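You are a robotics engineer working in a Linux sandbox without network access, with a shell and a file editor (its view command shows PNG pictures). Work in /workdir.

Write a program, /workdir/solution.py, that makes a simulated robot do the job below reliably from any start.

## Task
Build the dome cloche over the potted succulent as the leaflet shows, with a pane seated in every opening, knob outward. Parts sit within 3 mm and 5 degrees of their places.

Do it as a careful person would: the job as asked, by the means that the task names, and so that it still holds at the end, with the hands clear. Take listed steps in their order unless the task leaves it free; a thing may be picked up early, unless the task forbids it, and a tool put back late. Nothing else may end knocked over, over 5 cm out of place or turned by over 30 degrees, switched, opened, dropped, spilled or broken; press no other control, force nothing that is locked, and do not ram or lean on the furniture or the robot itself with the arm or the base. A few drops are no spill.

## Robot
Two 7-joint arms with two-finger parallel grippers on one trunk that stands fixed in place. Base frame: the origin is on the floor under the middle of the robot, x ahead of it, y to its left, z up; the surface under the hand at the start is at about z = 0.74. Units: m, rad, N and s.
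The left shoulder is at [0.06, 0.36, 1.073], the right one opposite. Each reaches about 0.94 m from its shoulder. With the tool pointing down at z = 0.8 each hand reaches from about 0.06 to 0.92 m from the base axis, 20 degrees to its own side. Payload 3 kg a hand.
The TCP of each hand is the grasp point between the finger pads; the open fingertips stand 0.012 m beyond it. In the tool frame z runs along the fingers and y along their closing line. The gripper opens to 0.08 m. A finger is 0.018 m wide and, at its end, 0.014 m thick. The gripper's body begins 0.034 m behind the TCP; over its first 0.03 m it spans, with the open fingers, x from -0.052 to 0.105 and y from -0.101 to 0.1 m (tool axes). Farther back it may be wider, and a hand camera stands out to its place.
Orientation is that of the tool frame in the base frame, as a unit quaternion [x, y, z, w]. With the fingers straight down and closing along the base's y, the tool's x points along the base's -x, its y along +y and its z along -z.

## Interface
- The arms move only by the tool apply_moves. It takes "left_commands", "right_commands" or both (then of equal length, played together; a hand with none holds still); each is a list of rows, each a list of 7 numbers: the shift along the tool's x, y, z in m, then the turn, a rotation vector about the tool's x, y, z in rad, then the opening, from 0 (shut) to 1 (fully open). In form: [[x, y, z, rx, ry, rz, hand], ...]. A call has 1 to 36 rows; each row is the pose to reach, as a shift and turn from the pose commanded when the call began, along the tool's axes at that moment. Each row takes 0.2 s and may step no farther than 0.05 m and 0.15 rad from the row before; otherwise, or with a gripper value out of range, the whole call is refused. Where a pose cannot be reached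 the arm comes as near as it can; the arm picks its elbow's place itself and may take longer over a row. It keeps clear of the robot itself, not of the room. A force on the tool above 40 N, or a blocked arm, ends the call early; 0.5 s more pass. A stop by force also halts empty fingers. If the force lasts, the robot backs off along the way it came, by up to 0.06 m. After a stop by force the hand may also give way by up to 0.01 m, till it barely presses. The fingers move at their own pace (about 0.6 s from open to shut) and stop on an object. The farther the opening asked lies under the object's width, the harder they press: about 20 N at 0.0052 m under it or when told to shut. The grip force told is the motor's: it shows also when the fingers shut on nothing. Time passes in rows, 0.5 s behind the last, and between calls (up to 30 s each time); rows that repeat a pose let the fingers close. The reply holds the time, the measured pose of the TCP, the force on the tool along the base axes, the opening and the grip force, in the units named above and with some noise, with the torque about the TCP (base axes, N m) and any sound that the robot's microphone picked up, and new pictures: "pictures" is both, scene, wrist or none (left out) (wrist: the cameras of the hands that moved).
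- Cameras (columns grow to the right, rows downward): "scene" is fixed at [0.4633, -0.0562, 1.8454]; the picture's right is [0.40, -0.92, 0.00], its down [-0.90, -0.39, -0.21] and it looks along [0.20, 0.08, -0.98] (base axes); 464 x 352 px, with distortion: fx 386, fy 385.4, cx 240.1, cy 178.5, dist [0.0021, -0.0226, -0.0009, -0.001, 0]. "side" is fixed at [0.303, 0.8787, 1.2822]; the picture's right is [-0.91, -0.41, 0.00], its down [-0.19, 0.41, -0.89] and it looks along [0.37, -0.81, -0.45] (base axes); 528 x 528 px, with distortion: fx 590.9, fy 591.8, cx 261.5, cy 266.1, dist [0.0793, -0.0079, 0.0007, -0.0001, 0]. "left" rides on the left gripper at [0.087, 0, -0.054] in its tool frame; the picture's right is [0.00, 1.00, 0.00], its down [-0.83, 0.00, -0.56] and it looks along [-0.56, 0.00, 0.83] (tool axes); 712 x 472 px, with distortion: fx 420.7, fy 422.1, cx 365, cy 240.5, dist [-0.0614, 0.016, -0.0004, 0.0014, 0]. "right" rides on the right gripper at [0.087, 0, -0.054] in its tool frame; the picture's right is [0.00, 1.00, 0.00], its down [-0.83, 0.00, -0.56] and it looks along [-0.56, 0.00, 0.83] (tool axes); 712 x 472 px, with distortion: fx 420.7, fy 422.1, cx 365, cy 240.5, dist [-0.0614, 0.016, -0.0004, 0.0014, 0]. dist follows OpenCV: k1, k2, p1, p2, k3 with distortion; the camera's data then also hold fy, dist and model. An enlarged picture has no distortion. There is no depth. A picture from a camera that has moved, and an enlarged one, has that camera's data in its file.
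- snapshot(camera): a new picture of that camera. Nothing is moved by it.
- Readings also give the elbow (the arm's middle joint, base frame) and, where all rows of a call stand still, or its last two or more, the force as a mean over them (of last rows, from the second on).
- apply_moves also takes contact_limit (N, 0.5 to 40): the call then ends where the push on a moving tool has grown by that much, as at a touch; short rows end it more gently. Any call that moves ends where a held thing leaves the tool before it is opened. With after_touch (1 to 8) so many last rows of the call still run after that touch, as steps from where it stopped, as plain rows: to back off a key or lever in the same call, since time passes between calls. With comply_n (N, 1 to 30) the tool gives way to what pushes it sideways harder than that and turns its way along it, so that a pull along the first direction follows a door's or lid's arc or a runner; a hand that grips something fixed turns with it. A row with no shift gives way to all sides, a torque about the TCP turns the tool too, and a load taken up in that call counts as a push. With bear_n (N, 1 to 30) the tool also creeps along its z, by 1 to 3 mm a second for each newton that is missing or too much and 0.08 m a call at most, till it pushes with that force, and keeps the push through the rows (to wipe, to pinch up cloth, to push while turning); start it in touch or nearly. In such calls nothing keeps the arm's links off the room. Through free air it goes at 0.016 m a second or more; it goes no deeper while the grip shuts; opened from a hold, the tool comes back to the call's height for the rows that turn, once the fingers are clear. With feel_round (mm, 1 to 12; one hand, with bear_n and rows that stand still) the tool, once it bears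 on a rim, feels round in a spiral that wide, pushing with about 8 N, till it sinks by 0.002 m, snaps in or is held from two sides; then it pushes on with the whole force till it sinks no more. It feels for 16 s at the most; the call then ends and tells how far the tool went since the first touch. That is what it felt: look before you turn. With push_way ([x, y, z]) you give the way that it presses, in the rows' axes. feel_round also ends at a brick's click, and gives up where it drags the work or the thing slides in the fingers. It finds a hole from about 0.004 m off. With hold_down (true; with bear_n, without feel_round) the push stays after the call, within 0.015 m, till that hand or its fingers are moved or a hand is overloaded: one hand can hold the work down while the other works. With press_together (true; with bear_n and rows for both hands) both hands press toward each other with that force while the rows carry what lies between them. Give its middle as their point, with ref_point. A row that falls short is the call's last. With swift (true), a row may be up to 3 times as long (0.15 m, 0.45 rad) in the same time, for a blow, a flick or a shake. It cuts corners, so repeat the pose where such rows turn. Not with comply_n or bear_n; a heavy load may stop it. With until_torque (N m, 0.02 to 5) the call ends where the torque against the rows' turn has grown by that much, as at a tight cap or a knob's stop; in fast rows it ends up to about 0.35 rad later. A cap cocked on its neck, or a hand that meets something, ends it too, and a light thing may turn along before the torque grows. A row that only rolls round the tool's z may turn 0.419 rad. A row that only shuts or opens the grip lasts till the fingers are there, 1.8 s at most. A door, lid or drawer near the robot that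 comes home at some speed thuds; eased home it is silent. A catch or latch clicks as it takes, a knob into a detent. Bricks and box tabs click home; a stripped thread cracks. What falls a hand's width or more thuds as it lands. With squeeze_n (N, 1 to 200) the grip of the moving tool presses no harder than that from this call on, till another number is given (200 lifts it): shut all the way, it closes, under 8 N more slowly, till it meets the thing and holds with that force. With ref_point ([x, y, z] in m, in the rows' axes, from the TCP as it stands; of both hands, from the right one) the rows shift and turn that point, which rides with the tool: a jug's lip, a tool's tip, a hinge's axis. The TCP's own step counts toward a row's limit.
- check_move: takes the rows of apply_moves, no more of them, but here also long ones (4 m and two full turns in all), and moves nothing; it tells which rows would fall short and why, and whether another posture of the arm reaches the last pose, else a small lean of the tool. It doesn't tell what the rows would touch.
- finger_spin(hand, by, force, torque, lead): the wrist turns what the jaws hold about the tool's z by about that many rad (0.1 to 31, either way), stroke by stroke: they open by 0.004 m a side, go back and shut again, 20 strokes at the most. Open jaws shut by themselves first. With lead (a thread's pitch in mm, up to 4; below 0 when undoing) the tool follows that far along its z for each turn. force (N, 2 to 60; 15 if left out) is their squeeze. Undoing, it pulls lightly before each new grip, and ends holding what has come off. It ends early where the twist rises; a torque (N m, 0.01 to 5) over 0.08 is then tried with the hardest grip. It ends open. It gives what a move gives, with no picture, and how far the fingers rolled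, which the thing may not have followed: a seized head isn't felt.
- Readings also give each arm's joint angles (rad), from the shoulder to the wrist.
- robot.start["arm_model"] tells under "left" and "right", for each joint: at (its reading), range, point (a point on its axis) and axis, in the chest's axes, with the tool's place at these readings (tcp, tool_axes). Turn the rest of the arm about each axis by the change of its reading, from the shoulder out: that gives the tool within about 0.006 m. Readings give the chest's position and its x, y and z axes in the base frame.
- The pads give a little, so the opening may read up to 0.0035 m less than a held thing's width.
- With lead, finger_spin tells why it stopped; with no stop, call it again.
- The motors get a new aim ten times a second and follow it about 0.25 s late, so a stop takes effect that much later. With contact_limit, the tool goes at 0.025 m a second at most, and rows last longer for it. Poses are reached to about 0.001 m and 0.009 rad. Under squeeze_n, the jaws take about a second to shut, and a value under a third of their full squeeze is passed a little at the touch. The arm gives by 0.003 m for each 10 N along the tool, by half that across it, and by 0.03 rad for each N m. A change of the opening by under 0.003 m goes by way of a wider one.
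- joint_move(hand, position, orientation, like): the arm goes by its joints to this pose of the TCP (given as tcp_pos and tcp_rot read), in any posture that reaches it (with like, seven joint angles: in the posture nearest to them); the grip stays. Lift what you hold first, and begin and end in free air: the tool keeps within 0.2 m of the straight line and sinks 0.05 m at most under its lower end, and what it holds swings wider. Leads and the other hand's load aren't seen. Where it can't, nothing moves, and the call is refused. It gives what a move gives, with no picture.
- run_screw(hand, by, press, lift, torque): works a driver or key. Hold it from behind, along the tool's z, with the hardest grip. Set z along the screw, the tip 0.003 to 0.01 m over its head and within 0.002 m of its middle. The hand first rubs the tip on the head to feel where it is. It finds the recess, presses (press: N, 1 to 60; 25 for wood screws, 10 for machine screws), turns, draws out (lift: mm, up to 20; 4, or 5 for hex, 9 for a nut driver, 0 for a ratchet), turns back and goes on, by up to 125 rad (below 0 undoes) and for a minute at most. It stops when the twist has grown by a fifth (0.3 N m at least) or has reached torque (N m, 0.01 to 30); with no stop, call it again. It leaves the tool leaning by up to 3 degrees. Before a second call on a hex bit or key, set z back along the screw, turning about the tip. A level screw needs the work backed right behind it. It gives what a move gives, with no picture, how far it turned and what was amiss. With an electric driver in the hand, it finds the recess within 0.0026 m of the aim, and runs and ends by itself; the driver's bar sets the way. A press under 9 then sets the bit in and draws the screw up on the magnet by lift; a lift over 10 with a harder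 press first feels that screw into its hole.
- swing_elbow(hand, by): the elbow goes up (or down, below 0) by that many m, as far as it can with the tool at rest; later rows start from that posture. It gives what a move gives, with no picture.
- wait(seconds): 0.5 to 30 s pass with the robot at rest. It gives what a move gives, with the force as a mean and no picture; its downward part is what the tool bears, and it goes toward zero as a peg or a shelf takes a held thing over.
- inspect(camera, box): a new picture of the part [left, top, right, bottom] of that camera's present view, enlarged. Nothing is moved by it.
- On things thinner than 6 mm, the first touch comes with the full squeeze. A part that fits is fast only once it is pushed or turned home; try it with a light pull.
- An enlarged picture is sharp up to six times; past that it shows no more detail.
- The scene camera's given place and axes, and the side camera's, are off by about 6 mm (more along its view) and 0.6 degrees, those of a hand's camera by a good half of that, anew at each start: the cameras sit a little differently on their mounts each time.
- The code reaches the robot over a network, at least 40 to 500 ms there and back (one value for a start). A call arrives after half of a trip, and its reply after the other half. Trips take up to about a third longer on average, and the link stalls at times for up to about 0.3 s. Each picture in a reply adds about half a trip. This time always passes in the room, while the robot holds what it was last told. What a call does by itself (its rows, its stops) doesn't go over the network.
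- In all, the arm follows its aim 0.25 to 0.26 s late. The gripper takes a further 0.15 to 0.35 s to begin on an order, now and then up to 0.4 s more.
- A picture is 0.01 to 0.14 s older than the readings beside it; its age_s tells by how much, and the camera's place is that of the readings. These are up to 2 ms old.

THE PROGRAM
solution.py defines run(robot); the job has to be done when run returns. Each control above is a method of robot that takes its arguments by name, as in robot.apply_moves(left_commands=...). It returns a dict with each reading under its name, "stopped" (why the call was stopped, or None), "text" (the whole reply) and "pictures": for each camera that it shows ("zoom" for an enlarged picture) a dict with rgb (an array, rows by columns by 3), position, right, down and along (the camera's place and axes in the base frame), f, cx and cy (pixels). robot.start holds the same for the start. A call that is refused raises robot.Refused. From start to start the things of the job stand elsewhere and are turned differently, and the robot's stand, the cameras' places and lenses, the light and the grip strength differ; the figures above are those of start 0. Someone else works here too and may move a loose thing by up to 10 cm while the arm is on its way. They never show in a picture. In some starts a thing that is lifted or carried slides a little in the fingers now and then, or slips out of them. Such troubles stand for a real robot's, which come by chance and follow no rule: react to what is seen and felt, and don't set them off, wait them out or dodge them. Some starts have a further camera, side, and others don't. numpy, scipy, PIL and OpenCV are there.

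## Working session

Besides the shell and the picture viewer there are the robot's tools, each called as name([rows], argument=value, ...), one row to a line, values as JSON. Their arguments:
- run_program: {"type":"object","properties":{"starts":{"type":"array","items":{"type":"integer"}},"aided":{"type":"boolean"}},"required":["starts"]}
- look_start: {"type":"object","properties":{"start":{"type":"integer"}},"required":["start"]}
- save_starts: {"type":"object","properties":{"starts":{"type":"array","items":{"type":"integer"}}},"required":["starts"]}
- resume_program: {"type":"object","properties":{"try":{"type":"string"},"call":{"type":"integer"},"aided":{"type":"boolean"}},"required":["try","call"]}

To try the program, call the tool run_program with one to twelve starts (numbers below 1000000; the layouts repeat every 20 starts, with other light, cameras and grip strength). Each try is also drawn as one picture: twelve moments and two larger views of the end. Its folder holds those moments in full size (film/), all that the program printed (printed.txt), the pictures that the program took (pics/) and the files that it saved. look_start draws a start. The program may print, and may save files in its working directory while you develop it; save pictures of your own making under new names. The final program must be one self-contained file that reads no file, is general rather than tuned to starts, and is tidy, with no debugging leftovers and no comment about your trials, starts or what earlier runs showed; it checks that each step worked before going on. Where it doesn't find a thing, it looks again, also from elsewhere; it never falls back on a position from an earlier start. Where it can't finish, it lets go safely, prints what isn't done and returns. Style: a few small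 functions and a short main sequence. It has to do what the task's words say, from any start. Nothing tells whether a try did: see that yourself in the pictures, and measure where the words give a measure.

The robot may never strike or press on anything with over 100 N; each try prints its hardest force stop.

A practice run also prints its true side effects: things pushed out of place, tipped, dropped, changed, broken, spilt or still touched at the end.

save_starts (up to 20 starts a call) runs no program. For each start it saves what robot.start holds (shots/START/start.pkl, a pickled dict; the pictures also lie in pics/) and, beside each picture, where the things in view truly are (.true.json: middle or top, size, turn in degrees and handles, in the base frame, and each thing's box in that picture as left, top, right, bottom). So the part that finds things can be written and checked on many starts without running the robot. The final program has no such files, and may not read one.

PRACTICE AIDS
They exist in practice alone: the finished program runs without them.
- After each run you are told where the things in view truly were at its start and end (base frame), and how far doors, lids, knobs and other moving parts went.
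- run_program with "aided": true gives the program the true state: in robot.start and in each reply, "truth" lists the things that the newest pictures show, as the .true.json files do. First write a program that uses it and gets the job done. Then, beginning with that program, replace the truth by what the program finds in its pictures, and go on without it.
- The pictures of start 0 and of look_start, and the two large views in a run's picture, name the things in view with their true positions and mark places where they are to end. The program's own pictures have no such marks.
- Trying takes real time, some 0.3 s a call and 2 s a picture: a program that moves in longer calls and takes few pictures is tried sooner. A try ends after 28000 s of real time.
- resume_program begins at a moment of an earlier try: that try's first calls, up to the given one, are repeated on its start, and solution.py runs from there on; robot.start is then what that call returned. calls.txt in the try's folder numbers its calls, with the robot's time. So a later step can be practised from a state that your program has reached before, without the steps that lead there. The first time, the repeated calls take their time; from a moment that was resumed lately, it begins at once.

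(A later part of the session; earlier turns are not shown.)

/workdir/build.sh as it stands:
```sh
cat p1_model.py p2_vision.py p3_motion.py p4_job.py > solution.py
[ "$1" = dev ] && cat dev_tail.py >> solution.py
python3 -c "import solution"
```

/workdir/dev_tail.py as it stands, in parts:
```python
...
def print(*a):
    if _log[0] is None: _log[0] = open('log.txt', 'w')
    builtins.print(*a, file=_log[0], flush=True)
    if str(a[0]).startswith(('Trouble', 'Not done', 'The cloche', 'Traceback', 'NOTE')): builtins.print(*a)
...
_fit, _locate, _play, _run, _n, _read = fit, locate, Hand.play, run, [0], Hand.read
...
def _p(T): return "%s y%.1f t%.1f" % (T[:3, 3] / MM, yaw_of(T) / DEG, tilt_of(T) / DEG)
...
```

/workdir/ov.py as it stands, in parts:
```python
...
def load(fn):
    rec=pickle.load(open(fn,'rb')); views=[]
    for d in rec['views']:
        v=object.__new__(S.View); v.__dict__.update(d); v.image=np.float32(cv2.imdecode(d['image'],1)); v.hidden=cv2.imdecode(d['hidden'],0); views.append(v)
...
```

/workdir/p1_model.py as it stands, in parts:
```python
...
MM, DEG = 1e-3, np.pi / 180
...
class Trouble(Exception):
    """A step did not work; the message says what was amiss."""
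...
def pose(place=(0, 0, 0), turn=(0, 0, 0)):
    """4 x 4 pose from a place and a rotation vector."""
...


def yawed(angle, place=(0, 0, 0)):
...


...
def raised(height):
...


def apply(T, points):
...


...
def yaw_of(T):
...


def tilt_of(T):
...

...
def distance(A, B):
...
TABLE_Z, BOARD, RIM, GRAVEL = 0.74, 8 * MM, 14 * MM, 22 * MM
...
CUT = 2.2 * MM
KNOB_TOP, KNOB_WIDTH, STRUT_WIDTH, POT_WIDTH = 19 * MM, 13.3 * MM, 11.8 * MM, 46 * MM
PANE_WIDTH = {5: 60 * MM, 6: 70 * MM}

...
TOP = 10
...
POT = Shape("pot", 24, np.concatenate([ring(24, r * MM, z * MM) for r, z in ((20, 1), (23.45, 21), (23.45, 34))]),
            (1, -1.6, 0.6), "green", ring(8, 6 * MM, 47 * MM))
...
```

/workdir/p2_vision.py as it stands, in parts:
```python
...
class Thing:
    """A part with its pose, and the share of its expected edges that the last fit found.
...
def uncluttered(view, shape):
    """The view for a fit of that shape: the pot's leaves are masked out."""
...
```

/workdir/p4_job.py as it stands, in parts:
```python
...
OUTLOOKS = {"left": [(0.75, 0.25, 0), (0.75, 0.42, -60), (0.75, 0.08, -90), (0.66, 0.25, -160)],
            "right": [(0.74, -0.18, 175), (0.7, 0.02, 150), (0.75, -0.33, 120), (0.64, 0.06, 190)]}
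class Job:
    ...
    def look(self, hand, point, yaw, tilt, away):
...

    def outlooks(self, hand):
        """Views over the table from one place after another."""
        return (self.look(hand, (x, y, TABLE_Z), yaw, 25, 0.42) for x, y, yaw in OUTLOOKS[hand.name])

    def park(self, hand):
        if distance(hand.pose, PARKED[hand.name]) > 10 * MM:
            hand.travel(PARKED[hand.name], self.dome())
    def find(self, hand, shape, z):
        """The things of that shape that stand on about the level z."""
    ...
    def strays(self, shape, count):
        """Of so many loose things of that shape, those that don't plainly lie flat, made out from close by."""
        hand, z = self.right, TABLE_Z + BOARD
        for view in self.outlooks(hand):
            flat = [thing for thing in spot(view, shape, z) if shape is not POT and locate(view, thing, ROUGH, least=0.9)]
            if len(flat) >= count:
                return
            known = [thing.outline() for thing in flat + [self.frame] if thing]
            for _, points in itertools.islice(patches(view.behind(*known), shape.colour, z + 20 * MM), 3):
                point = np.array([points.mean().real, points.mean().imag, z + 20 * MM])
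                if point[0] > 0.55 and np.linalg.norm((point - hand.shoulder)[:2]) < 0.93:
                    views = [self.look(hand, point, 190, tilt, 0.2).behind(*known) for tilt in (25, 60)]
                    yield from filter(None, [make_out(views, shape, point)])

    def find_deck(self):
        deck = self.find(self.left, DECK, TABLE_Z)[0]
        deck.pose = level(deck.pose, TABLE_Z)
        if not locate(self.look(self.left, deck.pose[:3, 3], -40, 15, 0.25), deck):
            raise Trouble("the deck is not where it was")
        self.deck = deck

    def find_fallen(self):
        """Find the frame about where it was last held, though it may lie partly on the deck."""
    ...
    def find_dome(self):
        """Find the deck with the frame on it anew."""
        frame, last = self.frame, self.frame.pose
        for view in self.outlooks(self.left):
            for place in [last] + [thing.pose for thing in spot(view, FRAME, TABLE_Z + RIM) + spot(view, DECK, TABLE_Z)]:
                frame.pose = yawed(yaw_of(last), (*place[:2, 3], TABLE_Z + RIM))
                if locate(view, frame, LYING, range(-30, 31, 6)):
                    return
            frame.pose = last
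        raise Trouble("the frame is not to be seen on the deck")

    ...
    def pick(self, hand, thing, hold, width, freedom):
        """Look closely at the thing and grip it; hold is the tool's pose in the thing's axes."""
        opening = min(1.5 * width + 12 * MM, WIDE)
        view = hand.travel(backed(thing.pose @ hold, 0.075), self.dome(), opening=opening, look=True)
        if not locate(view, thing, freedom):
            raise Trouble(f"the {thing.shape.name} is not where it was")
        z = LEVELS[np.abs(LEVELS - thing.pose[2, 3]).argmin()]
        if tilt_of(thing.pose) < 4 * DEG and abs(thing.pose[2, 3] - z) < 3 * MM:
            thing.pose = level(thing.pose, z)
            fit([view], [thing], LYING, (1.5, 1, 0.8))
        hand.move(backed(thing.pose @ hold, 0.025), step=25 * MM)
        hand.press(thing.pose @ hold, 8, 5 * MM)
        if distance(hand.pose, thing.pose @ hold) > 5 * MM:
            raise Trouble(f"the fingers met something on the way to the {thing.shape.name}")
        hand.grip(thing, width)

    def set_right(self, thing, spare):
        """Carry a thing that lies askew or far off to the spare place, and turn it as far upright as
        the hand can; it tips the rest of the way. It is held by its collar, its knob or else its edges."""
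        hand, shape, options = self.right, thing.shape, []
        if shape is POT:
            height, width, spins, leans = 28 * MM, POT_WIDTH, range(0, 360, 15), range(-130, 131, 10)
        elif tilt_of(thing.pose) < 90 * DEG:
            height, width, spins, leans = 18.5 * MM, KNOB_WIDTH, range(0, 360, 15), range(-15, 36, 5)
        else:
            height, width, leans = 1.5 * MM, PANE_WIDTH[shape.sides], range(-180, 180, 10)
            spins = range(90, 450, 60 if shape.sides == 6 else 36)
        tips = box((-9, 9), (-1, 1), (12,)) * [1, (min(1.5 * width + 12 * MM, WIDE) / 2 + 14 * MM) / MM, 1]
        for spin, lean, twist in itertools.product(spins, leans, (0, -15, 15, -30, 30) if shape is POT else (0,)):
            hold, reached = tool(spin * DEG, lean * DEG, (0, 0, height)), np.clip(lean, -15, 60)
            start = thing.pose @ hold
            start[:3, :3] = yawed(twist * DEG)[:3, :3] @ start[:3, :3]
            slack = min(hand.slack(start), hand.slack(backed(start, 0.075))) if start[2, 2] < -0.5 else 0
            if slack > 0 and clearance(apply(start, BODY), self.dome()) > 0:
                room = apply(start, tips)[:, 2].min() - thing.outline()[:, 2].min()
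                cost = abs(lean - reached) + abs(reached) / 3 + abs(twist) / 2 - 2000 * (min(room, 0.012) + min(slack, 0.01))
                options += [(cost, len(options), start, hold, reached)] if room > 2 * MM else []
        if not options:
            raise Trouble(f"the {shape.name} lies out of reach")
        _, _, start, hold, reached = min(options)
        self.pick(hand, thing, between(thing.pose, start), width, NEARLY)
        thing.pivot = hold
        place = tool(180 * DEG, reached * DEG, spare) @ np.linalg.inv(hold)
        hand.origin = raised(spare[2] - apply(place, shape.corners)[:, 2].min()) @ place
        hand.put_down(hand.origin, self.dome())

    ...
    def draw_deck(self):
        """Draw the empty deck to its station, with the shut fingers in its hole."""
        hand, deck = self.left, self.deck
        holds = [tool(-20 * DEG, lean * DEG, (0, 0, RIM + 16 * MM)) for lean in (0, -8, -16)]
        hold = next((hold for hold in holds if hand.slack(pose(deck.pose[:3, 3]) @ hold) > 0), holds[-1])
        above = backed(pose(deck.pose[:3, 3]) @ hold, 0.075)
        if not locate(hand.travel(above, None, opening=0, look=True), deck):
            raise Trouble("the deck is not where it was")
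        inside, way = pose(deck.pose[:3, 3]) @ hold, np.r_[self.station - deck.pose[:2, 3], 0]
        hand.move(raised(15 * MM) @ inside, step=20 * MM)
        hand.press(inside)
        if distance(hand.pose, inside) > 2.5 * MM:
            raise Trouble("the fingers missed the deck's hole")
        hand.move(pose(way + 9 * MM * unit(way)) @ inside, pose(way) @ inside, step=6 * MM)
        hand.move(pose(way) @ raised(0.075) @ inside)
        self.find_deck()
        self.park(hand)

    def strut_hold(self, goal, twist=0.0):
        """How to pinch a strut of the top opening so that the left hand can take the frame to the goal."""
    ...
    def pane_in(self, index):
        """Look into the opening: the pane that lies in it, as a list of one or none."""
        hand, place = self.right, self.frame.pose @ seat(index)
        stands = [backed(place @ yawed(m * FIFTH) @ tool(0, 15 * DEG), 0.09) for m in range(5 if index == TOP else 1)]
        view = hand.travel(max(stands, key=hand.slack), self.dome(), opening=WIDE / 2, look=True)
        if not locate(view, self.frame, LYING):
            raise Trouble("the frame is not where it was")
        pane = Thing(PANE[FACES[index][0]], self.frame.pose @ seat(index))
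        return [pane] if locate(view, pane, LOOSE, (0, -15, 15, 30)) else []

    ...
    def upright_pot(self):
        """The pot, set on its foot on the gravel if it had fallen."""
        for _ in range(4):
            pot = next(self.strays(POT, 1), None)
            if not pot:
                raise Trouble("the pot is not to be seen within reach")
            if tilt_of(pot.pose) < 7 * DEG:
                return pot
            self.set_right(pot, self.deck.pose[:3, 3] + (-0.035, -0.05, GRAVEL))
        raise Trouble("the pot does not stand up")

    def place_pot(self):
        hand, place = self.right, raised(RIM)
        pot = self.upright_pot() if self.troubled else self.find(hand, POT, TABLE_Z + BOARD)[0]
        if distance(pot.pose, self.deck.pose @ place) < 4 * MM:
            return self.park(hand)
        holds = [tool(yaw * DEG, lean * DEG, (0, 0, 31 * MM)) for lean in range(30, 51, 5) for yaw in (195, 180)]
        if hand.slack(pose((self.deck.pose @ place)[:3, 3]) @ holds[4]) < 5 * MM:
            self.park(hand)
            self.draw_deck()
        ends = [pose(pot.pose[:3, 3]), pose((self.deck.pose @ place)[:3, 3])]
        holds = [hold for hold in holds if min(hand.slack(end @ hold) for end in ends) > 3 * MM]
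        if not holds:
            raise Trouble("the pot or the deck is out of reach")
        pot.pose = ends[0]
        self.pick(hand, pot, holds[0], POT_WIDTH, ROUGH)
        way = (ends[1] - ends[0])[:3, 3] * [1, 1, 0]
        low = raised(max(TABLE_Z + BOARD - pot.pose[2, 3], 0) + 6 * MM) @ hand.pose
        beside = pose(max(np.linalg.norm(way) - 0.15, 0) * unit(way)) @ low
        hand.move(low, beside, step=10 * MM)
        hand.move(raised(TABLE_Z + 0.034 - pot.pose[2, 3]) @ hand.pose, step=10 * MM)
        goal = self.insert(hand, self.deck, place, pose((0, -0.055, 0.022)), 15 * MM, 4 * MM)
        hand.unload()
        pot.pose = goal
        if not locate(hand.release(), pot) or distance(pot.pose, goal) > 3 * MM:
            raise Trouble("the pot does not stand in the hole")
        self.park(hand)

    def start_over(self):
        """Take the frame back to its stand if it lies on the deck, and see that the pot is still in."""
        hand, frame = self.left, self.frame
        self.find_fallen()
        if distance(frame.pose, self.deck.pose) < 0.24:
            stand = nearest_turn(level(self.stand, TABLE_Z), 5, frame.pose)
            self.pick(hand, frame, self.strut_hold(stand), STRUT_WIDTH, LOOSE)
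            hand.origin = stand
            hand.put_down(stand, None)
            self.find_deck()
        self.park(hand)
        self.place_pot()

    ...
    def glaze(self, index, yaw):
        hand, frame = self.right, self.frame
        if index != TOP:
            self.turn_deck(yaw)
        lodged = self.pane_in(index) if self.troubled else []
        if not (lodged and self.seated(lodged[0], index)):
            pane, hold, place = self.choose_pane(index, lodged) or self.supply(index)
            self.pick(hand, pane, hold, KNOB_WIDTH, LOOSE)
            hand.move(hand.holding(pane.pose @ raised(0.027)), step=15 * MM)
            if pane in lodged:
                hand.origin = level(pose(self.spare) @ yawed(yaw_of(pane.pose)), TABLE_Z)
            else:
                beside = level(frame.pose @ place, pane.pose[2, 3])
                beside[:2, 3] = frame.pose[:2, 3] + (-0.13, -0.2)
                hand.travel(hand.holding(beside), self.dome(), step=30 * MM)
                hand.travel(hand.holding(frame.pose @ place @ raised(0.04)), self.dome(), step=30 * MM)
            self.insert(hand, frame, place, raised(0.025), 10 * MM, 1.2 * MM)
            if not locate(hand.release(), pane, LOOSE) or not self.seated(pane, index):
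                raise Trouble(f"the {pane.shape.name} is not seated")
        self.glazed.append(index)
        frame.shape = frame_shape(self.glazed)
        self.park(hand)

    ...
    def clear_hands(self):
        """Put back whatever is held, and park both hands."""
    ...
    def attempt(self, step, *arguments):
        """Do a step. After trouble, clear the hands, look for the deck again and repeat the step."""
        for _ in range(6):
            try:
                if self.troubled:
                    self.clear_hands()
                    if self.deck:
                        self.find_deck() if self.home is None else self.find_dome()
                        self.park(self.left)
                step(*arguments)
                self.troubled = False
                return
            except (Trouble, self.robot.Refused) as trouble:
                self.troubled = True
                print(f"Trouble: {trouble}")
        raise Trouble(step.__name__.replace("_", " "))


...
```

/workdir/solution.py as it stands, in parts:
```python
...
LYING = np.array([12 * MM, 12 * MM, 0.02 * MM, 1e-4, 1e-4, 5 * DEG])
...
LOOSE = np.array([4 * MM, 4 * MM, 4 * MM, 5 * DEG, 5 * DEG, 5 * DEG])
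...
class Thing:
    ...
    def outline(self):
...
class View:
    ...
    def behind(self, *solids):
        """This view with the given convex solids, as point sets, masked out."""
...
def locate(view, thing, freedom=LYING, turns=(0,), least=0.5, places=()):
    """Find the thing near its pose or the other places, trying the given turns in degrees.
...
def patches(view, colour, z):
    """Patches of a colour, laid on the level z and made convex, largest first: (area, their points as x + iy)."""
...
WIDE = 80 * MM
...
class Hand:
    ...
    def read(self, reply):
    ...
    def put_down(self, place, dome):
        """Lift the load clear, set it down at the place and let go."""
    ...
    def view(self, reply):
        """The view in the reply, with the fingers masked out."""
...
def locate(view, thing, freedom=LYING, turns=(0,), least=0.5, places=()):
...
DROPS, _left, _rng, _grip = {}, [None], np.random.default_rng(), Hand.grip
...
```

```bash
cd /workdir && cat ov.py reloc.py | head -70; python3 ov.py v/a.png 4 0.6 15.3:29 15.10:14 15.4:15 15.0:15
```

```text
"""ov.py out.png cols scale run/fitNNN.pkl ... : overlay before (red) / after (green)"""
import sys, pickle, numpy as np, cv2
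import solution as S
SH={s.name:s for s in (S.FRAME,S.DECK,S.POT,*S.PANE.values())}
def load(fn):
    rec=pickle.load(open(fn,'rb')); views=[]
    for d in rec['views']:
        v=object.__new__(S.View); v.__dict__.update(d); v.image=np.float32(cv2.imdecode(d['image'],1)); v.hidden=cv2.imdecode(d['hidden'],0); views.append(v)
    things=[]
    for n,p,piv,gl in rec['things']:
        t=S.Thing(S.frame_shape(gl) if n=='frame' else SH[n],p); t.pivot=piv; things.append(t)
    return rec,views,things
def draw(im,v,t,col,k=1):
    pts,_=S.edge_pieces(v,t)
    for p in v.project(pts) if len(pts) else []:
        cv2.line(im,tuple(np.int32(((p[0]+.5)*k-.5)*16)),tuple(np.int32(((p[-1]+.5)*k-.5)*16)),col,1,cv2.LINE_AA,4)
def base(v,k=1):
    im=np.uint8(np.clip(v.image,0,255)).copy(); 
    im=cv2.resize(im,None,fx=k,fy=k,interpolation=cv2.INTER_CUBIC if k>1 else cv2.INTER_AREA)
    c,_=cv2.findContours(cv2.resize(v.hidden,None,fx=k,fy=k),cv2.RETR_LIST,cv2.CHAIN_APPROX_SIMPLE); cv2.drawContours(im,c,-1,(255,255,0),1)
    return im
def sheet(ims,cols,out):
    h=max(i.shape[0] for i in ims); w=max(i.shape[1] for i in ims); rows=-(-len(ims)//cols)
    o=np.zeros((rows*h,cols*w,3),np.uint8)
    for n,i in enumerate(ims): o[n//cols*h:n//cols*h+i.shape[0],n%cols*w:n%cols*w+i.shape[1]]=i
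    cv2.imwrite(out,o[...,::-1])
def files(args):
    import glob
    for a in args:
        r,ns=a.split(':'); d=glob.glob('runs/%03d_start%s'%(int(r.split('.')[0]),(r.split('.')+['*'])[1]))[0]
        for n in ns.split(','): yield d+'/fit%03d.pkl'%int(n)
if __name__=='__main__':
    out,cols,k=sys.argv[1],int(sys.argv[2]),float(sys.argv[3]); ims=[]
    for fn in files(sys.argv[4:]):
        rec,views,things=load(fn); v=views[-1]; im=base(v,k)
        for t,a in zip(things,rec['after']):
            if t.shape.edges is None: draw(im,v,t,(255,0,0),k)
            t.pose=a; draw(im,v,t,(0,255,0),k)
        cv2.putText(im,fn[5:8]+'.'+fn.split('/')[1][9:]+':'+fn[-7:-4]+' %.2f'%rec['score'][0],(5,18),0,.6,(255,255,255),2); ims.append(im)
    sheet(ims,cols,out)
"""reloc.py run:n,n | run:all:name  re-run locate on saved views"""
import sys, glob, time; from ov import *
np.set_printoptions(precision=1, suppress=True, linewidth=200)
def all_files(args):
    for a in args:
        p=a.split(':')
        if p[1]=='all':
            for fn in sorted(glob.glob('runs/%s_start%s/fit*.pkl'%('*' if p[0]=='*' else '%03d'%int(p[0].split('.')[0]),(p[0].split('.')+['*'])[1]))):
                rec=pickle.load(open(fn,'rb'))
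                if 'who' in rec and p[2] in rec['things'][0][0] and (len(p)<4 or p[3] in rec['who']): yield fn
        else: yield from files([a])
if __name__=='__main__':
  for fn in all_files(sys.argv[1:]):
    rec,(v,),(t,)=load(fn); b=t.pose; t0=time.time(); ok=S._locate(v,t,rec['freedom'],rec['turns']); d=S.between(b@t.pivot,t.pose@t.pivot); o=S.between(b@t.pivot,rec['after'][0]@t.pivot)
    print(fn[5:8]+'.'+fn.split('/')[1][9:],fn[-7:-4],t.shape.name[:4],rec['who'][:14].ljust(14),'s%.2f'%t.score,S._p(t.pose),d[:3,3]*1e3,S.turn_of(d)/S.DEG,'| was s%.2f'%rec['score'][0],o[:3,3]*1e3,'%.2fs'%(time.time()-t0))
```

View /workdir/v/a.png

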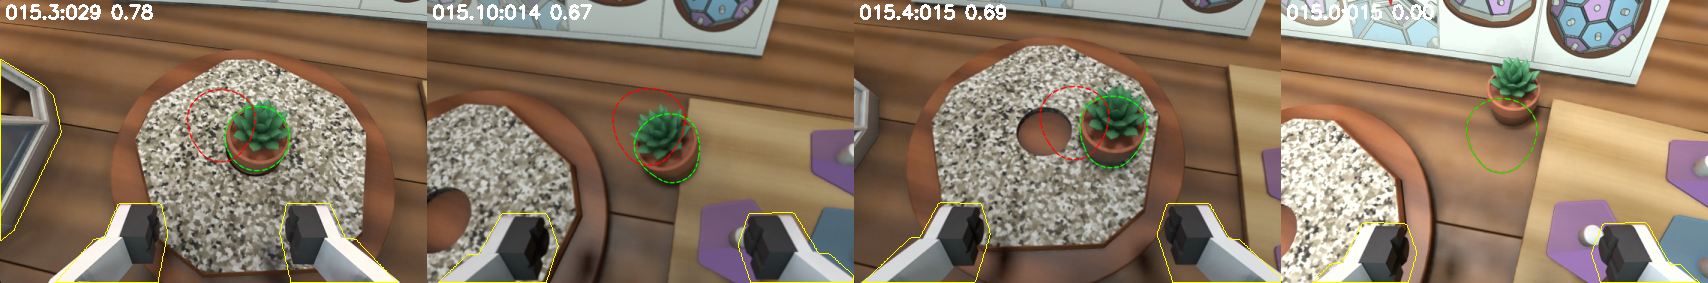

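```bash
cd /workdir && cat > t_up.py <<'EOF'
import glob; from ov import *
np.set_printoptions(precision=1, suppress=True, linewidth=200)
for fn in sorted(glob.glob('runs/015_start*/fit*.pkl')):
    rec=pickle.load(open(fn,'rb'))
    if rec.get('who')!='make_out': continue
    rec,views,(t,)=load(fn)
    if not rec['score'][0]: continue
    t.pose=rec['after'][0]; clear=[S.uncluttered(v,t.shape) for v in views]
    mid=S.apply(t.pose,t.shape.corners).mean(0)
    u=S.Thing(t.shape,S.yawed(S.yaw_of(t.pose),mid-t.shape.corners.mean(0)))
    S._fit(clear,[u],S.ROUGH,(3,2,1.2,.8))
    tr=[x for x in rec['truth'] if x['name'][:3]=='pot'][0]
    print(fn[5:],'%.2f'%rec['score'][0],S._p(t.pose),'| up %.2f'%u.score,S._p(u.pose),tr['centre'],tr['tilt'])
EOF
python3 t_up.py
```

```text
015_start0/fit016.pkl 0.94 [920.8 -34.6 740.4] y4.6 t8.9 | up 0.51 [916.1 -34.  739.9] y4.6 t0.0 [0.916, -0.034, 0.769] 0
015_start0/fit019.pkl 0.90 [919.5 -35.2 740.1] y124.4 t6.7 | up 0.64 [916.  -34.1 740.7] y124.4 t0.0 [0.916, -0.034, 0.769] 0
015_start0/fit022.pkl 0.89 [919.2 -35.4 740.1] y108.4 t6.1 | up 0.64 [916.1 -34.1 740.7] y108.4 t0.0 [0.916, -0.034, 0.769] 0
015_start0/fit025.pkl 0.90 [919.4 -34.5 739.8] y135.2 t5.9 | up 0.60 [916.4 -34.1 740.1] y135.2 t0.0 [0.916, -0.034, 0.769] 0
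015_start0/fit028.pkl 0.90 [919.6 -34.8 740.2] y111.0 t6.4 | up 0.64 [916.2 -34.2 740. ] y111.0 t0.0 [0.916, -0.034, 0.769] 0
015_start1/fit013.pkl 0.79 [799.1  54.9 762.2] y89.8 t1.5 | up 0.54 [798.4  55.4 762. ] y89.8 t0.0 [0.799, 0.055, 0.79] 0
015_start1/fit027.pkl 0.83 [797.2 108.3 754. ] y137.4 t6.5 | up 0.65 [794.2 110.2 753.5] y137.4 t0.0 [0.794, 0.11, 0.782] 0
015_start10/fit014.pkl 0.67 [850.6 -51.9 746.2] y49.3 t16.5 | up 0.38 [850.6 -44.  743.2] y49.3 t0.0 [0.851, -0.045, 0.773] 19
015_start10/fit016.pkl 0.82 [736.4  58.3 761.5] y-19.3 t2.7 | up 0.57 [735.2  59.  761.6] y-19.3 t0.0 [0.735, 0.058, 0.79] 0
015_start10/fit030.pkl 0.75 [768.6 105.8 753.4] y49.6 t5.2 | up 0.65 [769.3 108.3 753.3] y49.6 t0.0 [0.769, 0.108, 0.782] 0
015_start11/fit015.pkl 0.90 [825.2 -15.7 740.3] y126.2 t1.4 | up 0.69 [824.6 -15.6 740.3] y126.2 t0.0 [0.824, -0.016, 0.769] 0
015_start3/fit015.pkl 0.76 [814.6  28.  763. ] y-33.2 t2.3 | up 0.60 [814.   27.1 763.8] y-33.2 t0.0 [0.814, 0.027, 0.79] 0
015_start3/fit029.pkl 0.78 [803.9 106.9 754.7] y-142.5 t16.1 | up 0.39 [796.6 110.  764.1] y-142.5 t0.0 [0.796, 0.109, 0.782] 0
015_start3/fit031.pkl 0.89 [751.2  61.5 762.2] y135.1 t1.6 | up 0.62 [750.5  61.3 764. ] y135.1 t0.0 [0.75, 0.061, 0.79] 0
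015_start4/fit015.pkl 0.69 [798.6  55.2 761.7] y111.4 t5.0 | up 0.51 [800.6  56.9 762.4] y111.4 t0.0 [0.8, 0.057, 0.79] 0
015_start4/fit029.pkl 0.72 [800.2 109.6 753.5] y112.5 t6.5 | up 0.62 [803.3 111.1 753.2] y112.5 t0.0 [0.803, 0.111, 0.782] 0
015_start8/fit015.pkl 0.85 [800.7  19.5 761.8] y5.3 t1.4 | up 0.59 [800.   19.4 762.5] y5.3 t0.0 [0.8, 0.019, 0.79] 0
015_start8/fit029.pkl 0.79 [776.9  94.6 753.9] y-69.1 t7.0 | up 0.65 [778.   97.9 753.5] y-69.1 t0.0 [0.778, 0.097, 0.782] 0
015_start8/fit031.pkl 0.83 [748.   48.9 762. ] y-91.7 t2.3 | up 0.62 [746.9  49.1 765.2] y-91.7 t0.0 [0.747, 0.049, 0.79] 0
015_start9/fit015.pkl 0.80 [815.7  11.9 741. ] y-116.7 t1.6 | up 0.71 [815.   11.5 742.5] y-116.7 t0.0 [0.815, 0.012, 0.769] 0
015_start9/fit019.pkl 0.80 [816.2  11.5 741.2] y-116.5 t2.4 | up 0.68 [815.2  11.5 741.5] y-116.5 t0.0 [0.815, 0.012, 0.769] 0
015_start9/fit023.pkl 0.84 [817.8  12.5 741.2] y-37.7 t6.3 | up 0.67 [815.3  11.7 741.9] y-37.7 t0.0 [0.815, 0.012, 0.769] 0
015_start9/fit027.pkl 0.82 [817.5  11.5 740.8] y110.1 t5.5 | up 0.60 [815.2  11.5 741.2] y110.1 t0.0 [0.815, 0.012, 0.769] 0
015_start9/fit031.pkl 0.80 [817.6  11.2 741.4] y159.0 t5.6 | up 0.69 [815.3  11.7 742. ] y159.0 t0.0 [0.815, 0.012, 0.769] 0
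```

```bash
cd /workdir && python3 - <<'EOF'
p=open('p1_model.py').read()
p=p.replace("""KNOB_TOP, KNOB_WIDTH, STRUT_WIDTH, POT_WIDTH = 19 * MM, 13.3 * MM, 11.8 * MM, 46 * MM
""","""KNOB_TOP, COLLAR = 19 * MM, 28 * MM
KNOB_WIDTH, STRUT_WIDTH, POT_WIDTH = 13.3 * MM, 11.8 * MM, 46 * MM
""")
open('p1_model.py','w').write(p)
p=open('p4_job.py').read()
p=p.replace('''    def outlooks(self, hand):
        """Views over the table from one place after another."""
        return (self.look(hand, (x, y, TABLE_Z), yaw, 25, 0.42) for x, y, yaw in OUTLOOKS[hand.name])
''','''    def outlooks(self, hand):
        """Views over the table from one place after another; for the right hand, the built dome is masked out."""
        built = [self.frame.outline()] if hand is self.right and self.home is not None else []
        for x, y, yaw in OUTLOOKS[hand.name]:
            yield self.look(hand, (x, y, TABLE_Z), yaw, 25, 0.42).behind(*built)
''')
p=p.replace('''            for _, points in itertools.islice(patches(view.behind(*known), shape.colour, z + 20 * MM), 3):
                point = np.array([points.mean().real, points.mean().imag, z + 20 * MM])
''','''            height = z + (35 if shape is POT else 12) * MM
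            for _, points in itertools.islice(patches(view.behind(*known), shape.colour, height), 3):
                point = np.array([points.mean().real, points.mean().imag, height])
''')
p=p.replace('''            raise Trouble("the deck is not where it was")
        self.deck = deck
''','''            raise Trouble("the deck is not where it was")
        self.deck = deck
        self.park(self.left)
''')
p=p.replace('''        self.find_deck()
        self.park(hand)

    def strut_hold''','''        self.find_deck()

    def strut_hold''')
p=p.replace('''                if locate(view, frame, LYING, range(-30, 31, 6)):
                    return
''','''                if locate(view, frame, LYING, range(-30, 31, 6)):
                    return self.park(self.left)
''')
p=p.replace("opening = min(1.5 * width + 12 * MM, WIDE)\n        view","opening = min(width + 18 * MM, WIDE)\n        view")
p=p.replace("(min(1.5 * width + 12 * MM, WIDE) / 2 + 14 * MM) / MM","min(width + 18 * MM, WIDE) / 2 / MM + 14")
p=p.replace("height, width, spins, leans = 28 * MM, POT_WIDTH,","height, width, spins, leans = COLLAR, POT_WIDTH,")
p=p.replace('''            if tilt_of(pot.pose) < 7 * DEG:
                return pot
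''','''            upright = pose(apply(pot.pose, np.array([0, 0, COLLAR]))) @ raised(-COLLAR)
            if tilt_of(pot.pose) < 10 * DEG or distance(upright, self.deck.pose @ raised(RIM)) < 3 * MM:
                return Thing(POT, upright)
''')
p=p.replace('''        pot = self.upright_pot() if self.troubled else self.find(hand, POT, TABLE_Z + BOARD)[0]
''','''        if self.troubled:
            self.find_deck()
        pot = self.upright_pot() if self.troubled else self.find(hand, POT, TABLE_Z + BOARD)[0]
''')
p=p.replace('''            hand.put_down(stand, None)
            self.find_deck()
        self.park(hand)
        self.place_pot()''','''            hand.put_down(stand, None)
        self.place_pot()''')
p=p.replace('''        hand, frame = self.right, self.frame
        if index != TOP:''','''        hand, frame = self.right, self.frame
        if self.troubled:
            self.find_dome()
        if index != TOP:''')
p=p.replace('''                    self.clear_hands()
                    if self.deck:
                        self.find_deck() if self.home is None else self.find_dome()
                        self.park(self.left)
''','''                    self.clear_hands()
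''')
p=p.replace("clear the hands, look for the deck again and repeat the step.","clear the hands and repeat the step, which then looks anew at its parts.")
p=p.replace("if locate(view, pane, LOOSE, (0, -15, 15, 30)) else []","if locate(view, pane, LOOSE, (0, -15, 15, 30), 0.6) else []")
open('p4_job.py','w').write(p)
EOF
cat > t_panedrop.py <<'EOF'

DROPS.update(fiv=[2, .4, (1, 26)], six=[2, .4, (1, 26)])
EOF
sh build.sh dev && cat t_panedrop.py >> solution.py && grep -n "find_deck()" p4_job.py
```

```text
202:        self.find_deck()
320:            self.find_deck()
```

run_program(starts=[2,5,7,9,12,13,14,15], aided=true)

```text
start 2: the program ran to its end; ended at 697 s after 328 calls; force stops 0; side effects: none; picture: runs/016_start2/film.png
truly, at the start (base frame, m): cloche deck middle [0.794, 0.099, 0.751], turned -91.0 degrees; dome frame middle [0.769, 0.382, 0.792], turned -83.0 degrees; potted succulent middle [0.875, -0.1, 0.776], turned 90.0 degrees; five-sided pane middle [0.716, -0.191, 0.757], turned 90.0 degrees; six-sided pane middle [0.638, -0.099, 0.757], turned 127.0 degrees; six-sided pane middle [0.636, -0.277, 0.757], turned 114.0 degrees; six-sided pane middle [0.795, -0.189, 0.757], turned 123.0 degrees; six-sided pane middle [0.873, -0.278, 0.757], turned 120.0 degrees; six-sided pane middle [0.715, -0.277, 0.757], turned 127.0 degrees; five-sided pane middle [0.637, -0.191, 0.757], turned 84.0 degrees; five-sided pane middle [0.717, -0.102, 0.757], turned 93.0 degrees; five-sided pane middle [0.795, -0.103, 0.757], turned 90.0 degrees; five-sided pane middle [0.795, -0.28, 0.757], turned 97.0 degrees; five-sided pane middle [0.874, -0.192, 0.757], turned 84.0 degrees; dome pane board middle [0.755, -0.189, 0.744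], turned -90.0 degrees
truly, at the end (base frame, m): cloche deck middle [0.766, 0.125, 0.751], turned -88.0 degrees; dome frame middle [0.766, 0.128, 0.806], turned -90.0 degrees; potted succulent middle [0.766, 0.125, 0.782], turned 97.0 degrees; five-sided pane middle [0.86, 0.159, 0.8], turned -63.0 degrees; six-sided pane middle [0.83, 0.105, 0.837], turned -83.0 degrees; six-sided pane middle [0.766, 0.058, 0.837], turned -24.0 degrees; six-sided pane middle [0.726, 0.179, 0.837], turned 61.0 degrees; six-sided pane middle [0.703, 0.104, 0.837], turned 133.0 degrees; six-sided pane middle [0.805, 0.179, 0.837], turned -11.0 degrees; five-sided pane middle [0.67, 0.152, 0.8], turned 81.0 degrees; five-sided pane middle [0.762, 0.225, 0.8], turned 9.0 degrees; five-sided pane middle [0.709, 0.042, 0.8], turned 153.0 degrees; five-sided pane middle [0.828, 0.046, 0.8], turned -135.0 degrees; five-sided pane middle [0.767, 0.123, 0.862], turned 126.0 degrees; dome pane board middle [0.755, -0.189, 0.744], turned -90.0 degrees
Trouble: (simulated) the six-sided pane slipped out
Trouble: (simulated) the six-sided pane slipped out
The cloche is built.

start 5: the program ran to its end; ended at 960 s after 376 calls; force stops 0; side effects: none; picture: runs/016_start5/film.png
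truly, at the start (base frame, m): cloche deck middle [0.803, 0.137, 0.751], turned -87.0 degrees; dome frame middle [0.714, 0.397, 0.792], turned -92.0 degrees; potted succulent middle [0.853, -0.063, 0.776], turned 99.0 degrees; five-sided pane middle [0.71, -0.178, 0.757], turned 99.0 degrees; six-sided pane middle [0.618, -0.099, 0.757], turned 136.0 degrees; six-sided pane middle [0.645, -0.275, 0.757], turned 123.0 degrees; six-sided pane middle [0.788, -0.163, 0.757], turned 132.0 degrees; six-sided pane middle [0.879, -0.239, 0.757], turned 129.0 degrees; six-sided pane middle [0.723, -0.263, 0.757], turned 136.0 degrees; five-sided pane middle [0.632, -0.19, 0.757], turned 93.0 degrees; five-sided pane middle [0.697, -0.09, 0.757], turned 102.0 degrees; five-sided pane middle [0.775, -0.078, 0.757], turned 99.0 degrees; five-sided pane middle [0.802, -0.254, 0.757], turned 106.0 degrees; five-sided pane middle [0.866, -0.154, 0.757], turned 93.0 degrees; dome pane board middle [0.749, -0.169, 0.744], turned -81.0 degrees
truly, at the end (base frame, m): cloche deck middle [0.768, 0.127, 0.751], turned -87.0 degrees; dome frame middle [0.768, 0.131, 0.806], turned -88.0 degrees; potted succulent middle [0.769, 0.127, 0.782], turned 105.0 degrees; five-sided pane middle [0.864, 0.16, 0.798], turned 142.0 degrees; six-sided pane middle [0.833, 0.109, 0.837], turned -81.0 degrees; six-sided pane middle [0.771, 0.06, 0.837], turned -153.0 degrees; six-sided pane middle [0.727, 0.18, 0.837], turned 63.0 degrees; six-sided pane middle [0.705, 0.104, 0.837], turned 135.0 degrees; six-sided pane middle [0.805, 0.182, 0.837], turned -9.0 degrees; five-sided pane middle [0.762, 0.227, 0.8], turned 10.0 degrees; five-sided pane middle [0.672, 0.152, 0.8], turned 82.0 degrees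; five-sided pane middle [0.713, 0.044, 0.802], turned -124.0 degrees; five-sided pane middle [0.83, 0.046, 0.798], turned 70.0 degrees; five-sided pane middle [0.769, 0.125, 0.862], turned 128.0 degrees; dome pane board middle [0.749, -0.169, 0.744], turned -81.0 degrees
Trouble: (simulated) the five-sided pane slipped out
Trouble: (simulated) the five-sided pane slipped out
Trouble: (simulated) the six-sided pane slipped out
Trouble: (simulated) the six-sided pane slipped out
The cloche is built.

start 7: the program ran to its end; ended at 837 s after 363 calls; force stops 0; side effects: none; picture: runs/016_start7/film.png
truly, at the start (base frame, m): cloche deck middle [0.809, 0.144, 0.751], turned -89.0 degrees; dome frame middle [0.753, 0.403, 0.792], turned -86.0 degrees; potted succulent middle [0.856, -0.075, 0.776], turned 95.0 degrees; five-sided pane middle [0.707, -0.18, 0.757], turned 95.0 degrees; six-sided pane middle [0.62, -0.095, 0.757], turned 132.0 degrees; six-sided pane middle [0.635, -0.272, 0.757], turned 119.0 degrees; six-sided pane middle [0.785, -0.17, 0.757], turned 128.0 degrees; six-sided pane middle [0.871, -0.252, 0.757], turned 125.0 degrees; six-sided pane middle [0.714, -0.266, 0.757], turned 132.0 degrees; five-sided pane middle [0.628, -0.186, 0.757], turned 89.0 degrees; five-sided pane middle [0.699, -0.091, 0.757], turned 98.0 degrees; five-sided pane middle [0.778, -0.084, 0.757], turned 95.0 degrees; five-sided pane middle [0.793, -0.262, 0.757], turned 102.0 degrees; five-sided pane middle [0.864, -0.166, 0.757], turned 89.0 degrees; dome pane board middle [0.746, -0.174, 0.744], turned -85.0 degrees
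truly, at the end (base frame, m): cloche deck middle [0.777, 0.131, 0.751], turned -39.0 degrees; dome frame middle [0.774, 0.133, 0.806], turned -40.0 degrees; potted succulent middle [0.777, 0.131, 0.782], turned 149.0 degrees; five-sided pane middle [0.698, 0.193, 0.8], turned 58.0 degrees; six-sided pane middle [0.828, 0.087, 0.837], turned -105.0 degrees; six-sided pane middle [0.586, 0.1, 0.749], turned 17.0 degrees; six-sided pane middle [0.761, 0.195, 0.837], turned 39.0 degrees; six-sided pane middle [0.871, -0.252, 0.757], turned 125.0 degrees; six-sided pane middle [0.833, 0.166, 0.837], turned -33.0 degrees; five-sided pane middle [0.632, 0.159, 0.749], turned 135.0 degrees; five-sided pane middle [0.694, 0.075, 0.8], turned 130.0 degrees; five-sided pane middle [0.876, 0.123, 0.802], turned -4.0 degrees; five-sided pane middle [0.812, 0.224, 0.8], turned -14.0 degrees; five-sided pane middle [0.798, 0.033, 0.8], turned 6.0 degrees; dome pane board middle [0.746, -0.174, 0.744], turned -85.0 degrees
Trouble: the pot or the deck is out of reach
Trouble: (simulated) the five-sided pane slipped out
Trouble: (simulated) the six-sided pane slipped out
Trouble: the fingers missed the six-sided pane
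Trouble: the fingers missed the six-sided pane
Trouble: the fingers missed the six-sided pane
Trouble: the fingers missed the six-sided pane
Trouble: the fingers missed the six-sided pane
Trouble: the fingers missed the six-sided pane
Not done: glaze; 3 openings have no pane.

start 9: the program ran to its end; ended at 1088 s after 415 calls; force stops 0; side effects: none; picture: runs/016_start9/film.png
truly, at the start (base frame, m): cloche deck middle [0.741, 0.142, 0.751], turned -90.0 degrees; dome frame middle [0.769, 0.4, 0.792], turned -92.0 degrees; potted succulent middle [0.883, -0.116, 0.776], turned 82.0 degrees; five-sided pane middle [0.714, -0.185, 0.757], turned 82.0 degrees; six-sided pane middle [0.649, -0.083, 0.757], turned 119.0 degrees; six-sided pane middle [0.624, -0.259, 0.757], turned 106.0 degrees; six-sided pane middle [0.793, -0.193, 0.757], turned 115.0 degrees; six-sided pane middle [0.859, -0.292, 0.757], turned 112.0 degrees; six-sided pane middle [0.702, -0.27, 0.757], turned 119.0 degrees; five-sided pane middle [0.636, -0.174, 0.757], turned 76.0 degrees; five-sided pane middle [0.727, -0.097, 0.757], turned 85.0 degrees; five-sided pane middle [0.805, -0.107, 0.757], turned 82.0 degrees; five-sided pane middle [0.78, -0.284, 0.757], turned 89.0 degrees; five-sided pane middle [0.87, -0.207, 0.757], turned 76.0 degrees; dome pane board middle [0.754, -0.188, 0.744], turned -98.0 degrees
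truly, at the end (base frame, m): cloche deck middle [0.768, 0.126, 0.751], turned -37.0 degrees; dome frame middle [0.765, 0.128, 0.806], turned -38.0 degrees; potted succulent middle [0.768, 0.126, 0.782], turned 137.0 degrees; five-sided pane middle [0.608, 0.111, 0.749], turned 77.0 degrees; six-sided pane middle [0.82, 0.085, 0.837], turned -104.0 degrees; six-sided pane middle [0.823, 0.163, 0.837], turned -32.0 degrees; six-sided pane middle [0.716, -0.397, 0.752], turned -161.0 degrees; six-sided pane middle [0.75, 0.19, 0.837], turned 40.0 degrees; six-sided pane middle [0.757, -0.418, 0.749], turned -153.0 degrees; five-sided pane middle [0.686, 0.068, 0.8], turned 132.0 degrees; five-sided pane middle [0.688, 0.186, 0.8], turned 60.0 degrees; five-sided pane middle [0.868, 0.125, 0.8], turned -84.0 degrees; five-sided pane middle [0.8, 0.221, 0.8], turned -12.0 degrees; five-sided pane middle [0.793, 0.029, 0.8], turned 7.0 degrees; dome pane board middle [0.754, -0.188, 0.744], turned -98.0 degrees
Trouble: (simulated) the five-sided pane slipped out
Trouble: (simulated) the six-sided pane slipped out
Trouble: (simulated) the six-sided pane slipped out
Trouble: no six-sided pane is to be seen
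Trouble: no six-sided pane is to be seen
Trouble: no six-sided pane is to be seen
Trouble: no six-sided pane is to be seen
Trouble: no six-sided pane is to be seen
Trouble: no six-sided pane is to be seen
Not done: glaze; 3 openings have no pane.

start 12: the program ran to its end; ended at 608 s after 228 calls; force stops 0; side effects: cloche pane9 on the floor; picture: runs/016_start12/film.png
truly, at the start (base frame, m): cloche deck middle [0.745, 0.108, 0.751], turned -103.0 degrees; dome frame middle [0.762, 0.379, 0.792], turned -92.0 degrees; potted succulent middle [0.874, -0.106, 0.776], turned 90.0 degrees; five-sided pane middle [0.716, -0.197, 0.757], turned 90.0 degrees; six-sided pane middle [0.637, -0.106, 0.757], turned 127.0 degrees; six-sided pane middle [0.637, -0.284, 0.757], turned 114.0 degrees; six-sided pane middle [0.795, -0.195, 0.757], turned 123.0 degrees; six-sided pane middle [0.874, -0.284, 0.757], turned 120.0 degrees; six-sided pane middle [0.716, -0.284, 0.757], turned 127.0 degrees; five-sided pane middle [0.636, -0.197, 0.757], turned 84.0 degrees; five-sided pane middle [0.716, -0.108, 0.757], turned 93.0 degrees; five-sided pane middle [0.795, -0.108, 0.757], turned 90.0 degrees; five-sided pane middle [0.795, -0.286, 0.757], turned 97.0 degrees; five-sided pane middle [0.873, -0.197, 0.757], turned 84.0 degrees; dome pane board middle [0.755, -0.195, 0.744], turned -90.0 degrees
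truly, at the end (base frame, m): cloche deck middle [0.759, 0.121, 0.751], turned -5.0 degrees; dome frame middle [0.755, 0.121, 0.806], turned -4.0 degrees; potted succulent middle [0.759, 0.121, 0.782], turned -168.0 degrees; five-sided pane middle [0.726, -0.159, 0.757], turned 91.0 degrees; six-sided pane middle [0.635, -0.101, 0.757], turned 127.0 degrees; six-sided pane middle [0.634, -0.284, 0.757], turned 116.0 degrees; six-sided pane middle [0.795, -0.195, 0.757], turned 123.0 degrees; six-sided pane middle [0.874, -0.284, 0.757], turned 120.0 degrees; six-sided pane middle [0.685, -0.205, 0.757], turned 115.0 degrees; five-sided pane middle [0.722, 0.029, 0.802], turned -112.0 degrees; five-sided pane middle [0.717, -0.099, 0.757], turned 99.0 degrees; five-sided pane middle [0.795, -0.108, 0.757], turned 90.0 degrees; five-sided pane middle [0.693, 0.086, 0.013], turned 137.0 degrees; five-sided pane middle [0.873, -0.197, 0.757], turned 84.0 degrees; dome pane board middle [0.755, -0.195, 0.744], turned -90.0 degrees
Trouble: the right arm fell short
Trouble: (simulated) the five-sided pane slipped out
Trouble: (simulated) the five-sided pane slipped out
Trouble: the right arm fell short
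Trouble: the right arm fell short
Trouble: the right arm fell short
Trouble: the right arm fell short
Trouble: the right arm fell short
Not done: glaze; 10 openings have no pane.

start 13: the program ran to its end; ended at 1122 s after 446 calls; force stops 0; side effects: cloche pane3 on the floor; picture: runs/016_start13/film.png
truly, at the start (base frame, m): cloche deck middle [0.751, 0.09, 0.751], turned -89.0 degrees; dome frame middle [0.753, 0.397, 0.792], turned -72.0 degrees; potted succulent middle [0.874, -0.106, 0.776], turned 90.0 degrees; five-sided pane middle [0.716, -0.197, 0.757], turned 90.0 degrees; six-sided pane middle [0.637, -0.106, 0.757], turned 127.0 degrees; six-sided pane middle [0.637, -0.284, 0.757], turned 114.0 degrees; six-sided pane middle [0.795, -0.195, 0.757], turned 123.0 degrees; six-sided pane middle [0.874, -0.284, 0.757], turned 120.0 degrees; six-sided pane middle [0.716, -0.284, 0.757], turned 127.0 degrees; five-sided pane middle [0.636, -0.197, 0.757], turned 84.0 degrees; five-sided pane middle [0.716, -0.108, 0.757], turned 93.0 degrees; five-sided pane middle [0.795, -0.108, 0.757], turned 90.0 degrees; five-sided pane middle [0.795, -0.286, 0.757], turned 97.0 degrees; five-sided pane middle [0.873, -0.197, 0.757], turned 84.0 degrees
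truly, at the end (base frame, m): cloche deck middle [0.765, 0.124, 0.751], turned -90.0 degrees; dome frame middle [0.765, 0.128, 0.806], turned -92.0 degrees; potted succulent middle [0.765, 0.124, 0.782], turned 93.0 degrees; five-sided pane middle [0.771, 0.224, 0.8], turned 170.0 degrees; six-sided pane middle [0.763, 0.058, 0.837], turned -26.0 degrees; six-sided pane middle [0.806, 0.177, 0.837], turned -13.0 degrees; six-sided pane middle [-0.068, 0.916, 0.009], turned 144.0 degrees; six-sided pane middle [0.828, 0.102, 0.837], turned -85.0 degrees; six-sided pane middle [0.728, 0.18, 0.837], turned 59.0 degrees; five-sided pane middle [0.67, 0.156, 0.8], turned 79.0 degrees; five-sided pane middle [0.86, 0.154, 0.8], turned -65.0 degrees; five-sided pane middle [0.706, 0.043, 0.8], turned 151.0 degrees; five-sided pane middle [0.823, 0.043, 0.8], turned -137.0 degrees; five-sided pane middle [0.873, -0.197, 0.757], turned 84.0 degrees; dome pane board middle [0.755, -0.195, 0.744], turned -90.0 degrees
Trouble: (simulated) the five-sided pane slipped out
Trouble: (simulated) the five-sided pane slipped out
Trouble: the right arm fell short
Trouble: (simulated) the six-sided pane slipped out
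Trouble: the right arm fell short
Trouble: (simulated) the six-sided pane slipped out
Trouble: no six-sided pane is to be seen
Trouble: no six-sided pane is to be seen
Trouble: no six-sided pane is to be seen
Trouble: no six-sided pane is to be seen
Trouble: the right arm fell short
Trouble: no six-sided pane is to be seen
Not done: glaze; 2 openings have no pane.

start 14: the program ran to its end; ended at 771 s after 337 calls; force stops 0; side effects: none; picture: runs/016_start14/film.png
truly, at the start (base frame, m): cloche deck middle [0.769, 0.105, 0.751], turned -93.0 degrees; dome frame middle [0.769, 0.393, 0.792], turned -83.0 degrees; potted succulent middle [0.88, -0.106, 0.776], turned 86.0 degrees; five-sided pane middle [0.716, -0.187, 0.757], turned 86.0 degrees; six-sided pane middle [0.643, -0.09, 0.757], turned 123.0 degrees; six-sided pane middle [0.631, -0.268, 0.757], turned 110.0 degrees; six-sided pane middle [0.795, -0.19, 0.757], turned 119.0 degrees; six-sided pane middle [0.867, -0.284, 0.757], turned 116.0 degrees; six-sided pane middle [0.71, -0.273, 0.757], turned 123.0 degrees; five-sided pane middle [0.637, -0.181, 0.757], turned 80.0 degrees; five-sided pane middle [0.722, -0.098, 0.757], turned 89.0 degrees; five-sided pane middle [0.801, -0.104, 0.757], turned 86.0 degrees; five-sided pane middle [0.789, -0.281, 0.757], turned 93.0 degrees; five-sided pane middle [0.873, -0.198, 0.757], turned 80.0 degrees; dome pane board middle [0.755, -0.187, 0.744], turned -94.0 degrees
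truly, at the end (base frame, m): cloche deck middle [0.766, 0.127, 0.751], turned -91.0 degrees; dome frame middle [0.766, 0.13, 0.806], turned -92.0 degrees; potted succulent middle [0.766, 0.127, 0.782], turned 87.0 degrees; five-sided pane middle [0.671, 0.158, 0.8], turned 79.0 degrees; six-sided pane middle [0.829, 0.105, 0.837], turned -85.0 degrees; six-sided pane middle [0.764, 0.06, 0.837], turned -157.0 degrees; six-sided pane middle [0.728, 0.181, 0.837], turned 59.0 degrees; six-sided pane middle [0.702, 0.107, 0.837], turned 131.0 degrees; six-sided pane middle [0.807, 0.18, 0.837], turned -13.0 degrees; five-sided pane middle [0.766, 0.226, 0.8], turned 7.0 degrees; five-sided pane middle [0.861, 0.157, 0.8], turned -65.0 degrees; five-sided pane middle [0.707, 0.046, 0.8], turned 151.0 degrees; five-sided pane middle [0.822, 0.042, 0.798], turned 66.0 degrees; five-sided pane middle [0.769, 0.124, 0.862], turned 124.0 degrees; dome pane board middle [0.755, -0.187, 0.744], turned -94.0 degrees
Trouble: (simulated) the five-sided pane slipped out
Trouble: (simulated) the five-sided pane slipped out
Trouble: the fingers met something on the way to the six-sided pane
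The cloche is built.

start 15: the program ran to its end; ended at 870 s after 340 calls; force stops 0; side effects: none; picture: runs/016_start15/film.png
truly, at the start (base frame, m): cloche deck middle [0.765, 0.112, 0.751], turned -88.0 degrees; dome frame middle [0.728, 0.4, 0.792], turned -94.0 degrees; potted succulent middle [0.881, -0.11, 0.776], turned 86.0 degrees; five-sided pane middle [0.716, -0.19, 0.757], turned 86.0 degrees; six-sided pane middle [0.644, -0.093, 0.757], turned 123.0 degrees; six-sided pane middle [0.632, -0.271, 0.757], turned 110.0 degrees; six-sided pane middle [0.795, -0.193, 0.757], turned 119.0 degrees; six-sided pane middle [0.868, -0.287, 0.757], turned 116.0 degrees; six-sided pane middle [0.71, -0.276, 0.757], turned 123.0 degrees; five-sided pane middle [0.637, -0.185, 0.757], turned 80.0 degrees; five-sided pane middle [0.723, -0.101, 0.757], turned 89.0 degrees; five-sided pane middle [0.802, -0.107, 0.757], turned 86.0 degrees; five-sided pane middle [0.789, -0.285, 0.757], turned 93.0 degrees; five-sided pane middle [0.874, -0.201, 0.757], turned 80.0 degrees; dome pane board middle [0.756, -0.19, 0.744], turned -94.0 degrees
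truly, at the end (base frame, m): cloche deck middle [0.765, 0.122, 0.751], turned 28.0 degrees; dome frame middle [0.761, 0.119, 0.806], turned 28.0 degrees; potted succulent middle [0.765, 0.122, 0.782], turned -153.0 degrees; five-sided pane middle [0.69, 0.188, 0.8], turned 54.0 degrees; six-sided pane middle [0.752, 0.186, 0.837], turned 35.0 degrees; six-sided pane middle [0.823, 0.152, 0.837], turned 93.0 degrees; six-sided pane middle [0.795, -0.193, 0.757], turned 119.0 degrees; six-sided pane middle [0.868, -0.287, 0.757], turned 116.0 degrees; six-sided pane middle [0.712, -0.209, 0.757], turned 123.0 degrees; five-sided pane middle [0.779, 0.022, 0.8], turned 2.0 degrees; five-sided pane middle [0.675, 0.075, 0.8], turned -70.0 degrees; five-sided pane middle [0.863, 0.11, 0.8], turned -90.0 degrees; five-sided pane middle [0.805, 0.212, 0.8], turned -18.0 degrees; five-sided pane middle [0.874, -0.201, 0.757], turned 80.0 degrees; dome pane board middle [0.756, -0.19, 0.744], turned -94.0 degrees
Trouble: (simulated) the five-sided pane slipped out
Trouble: (simulated) the five-sided pane slipped out
Trouble: (simulated) the six-sided pane slipped out
Trouble: (simulated) the six-sided pane slipped out
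Trouble: the frame is not where it was
Trouble: the frame is not where it was
Trouble: the frame is not where it was
Trouble: the frame is not where it was
Trouble: the six-sided pane is not where it was
Not done: glaze; 4 openings have no pane.
```

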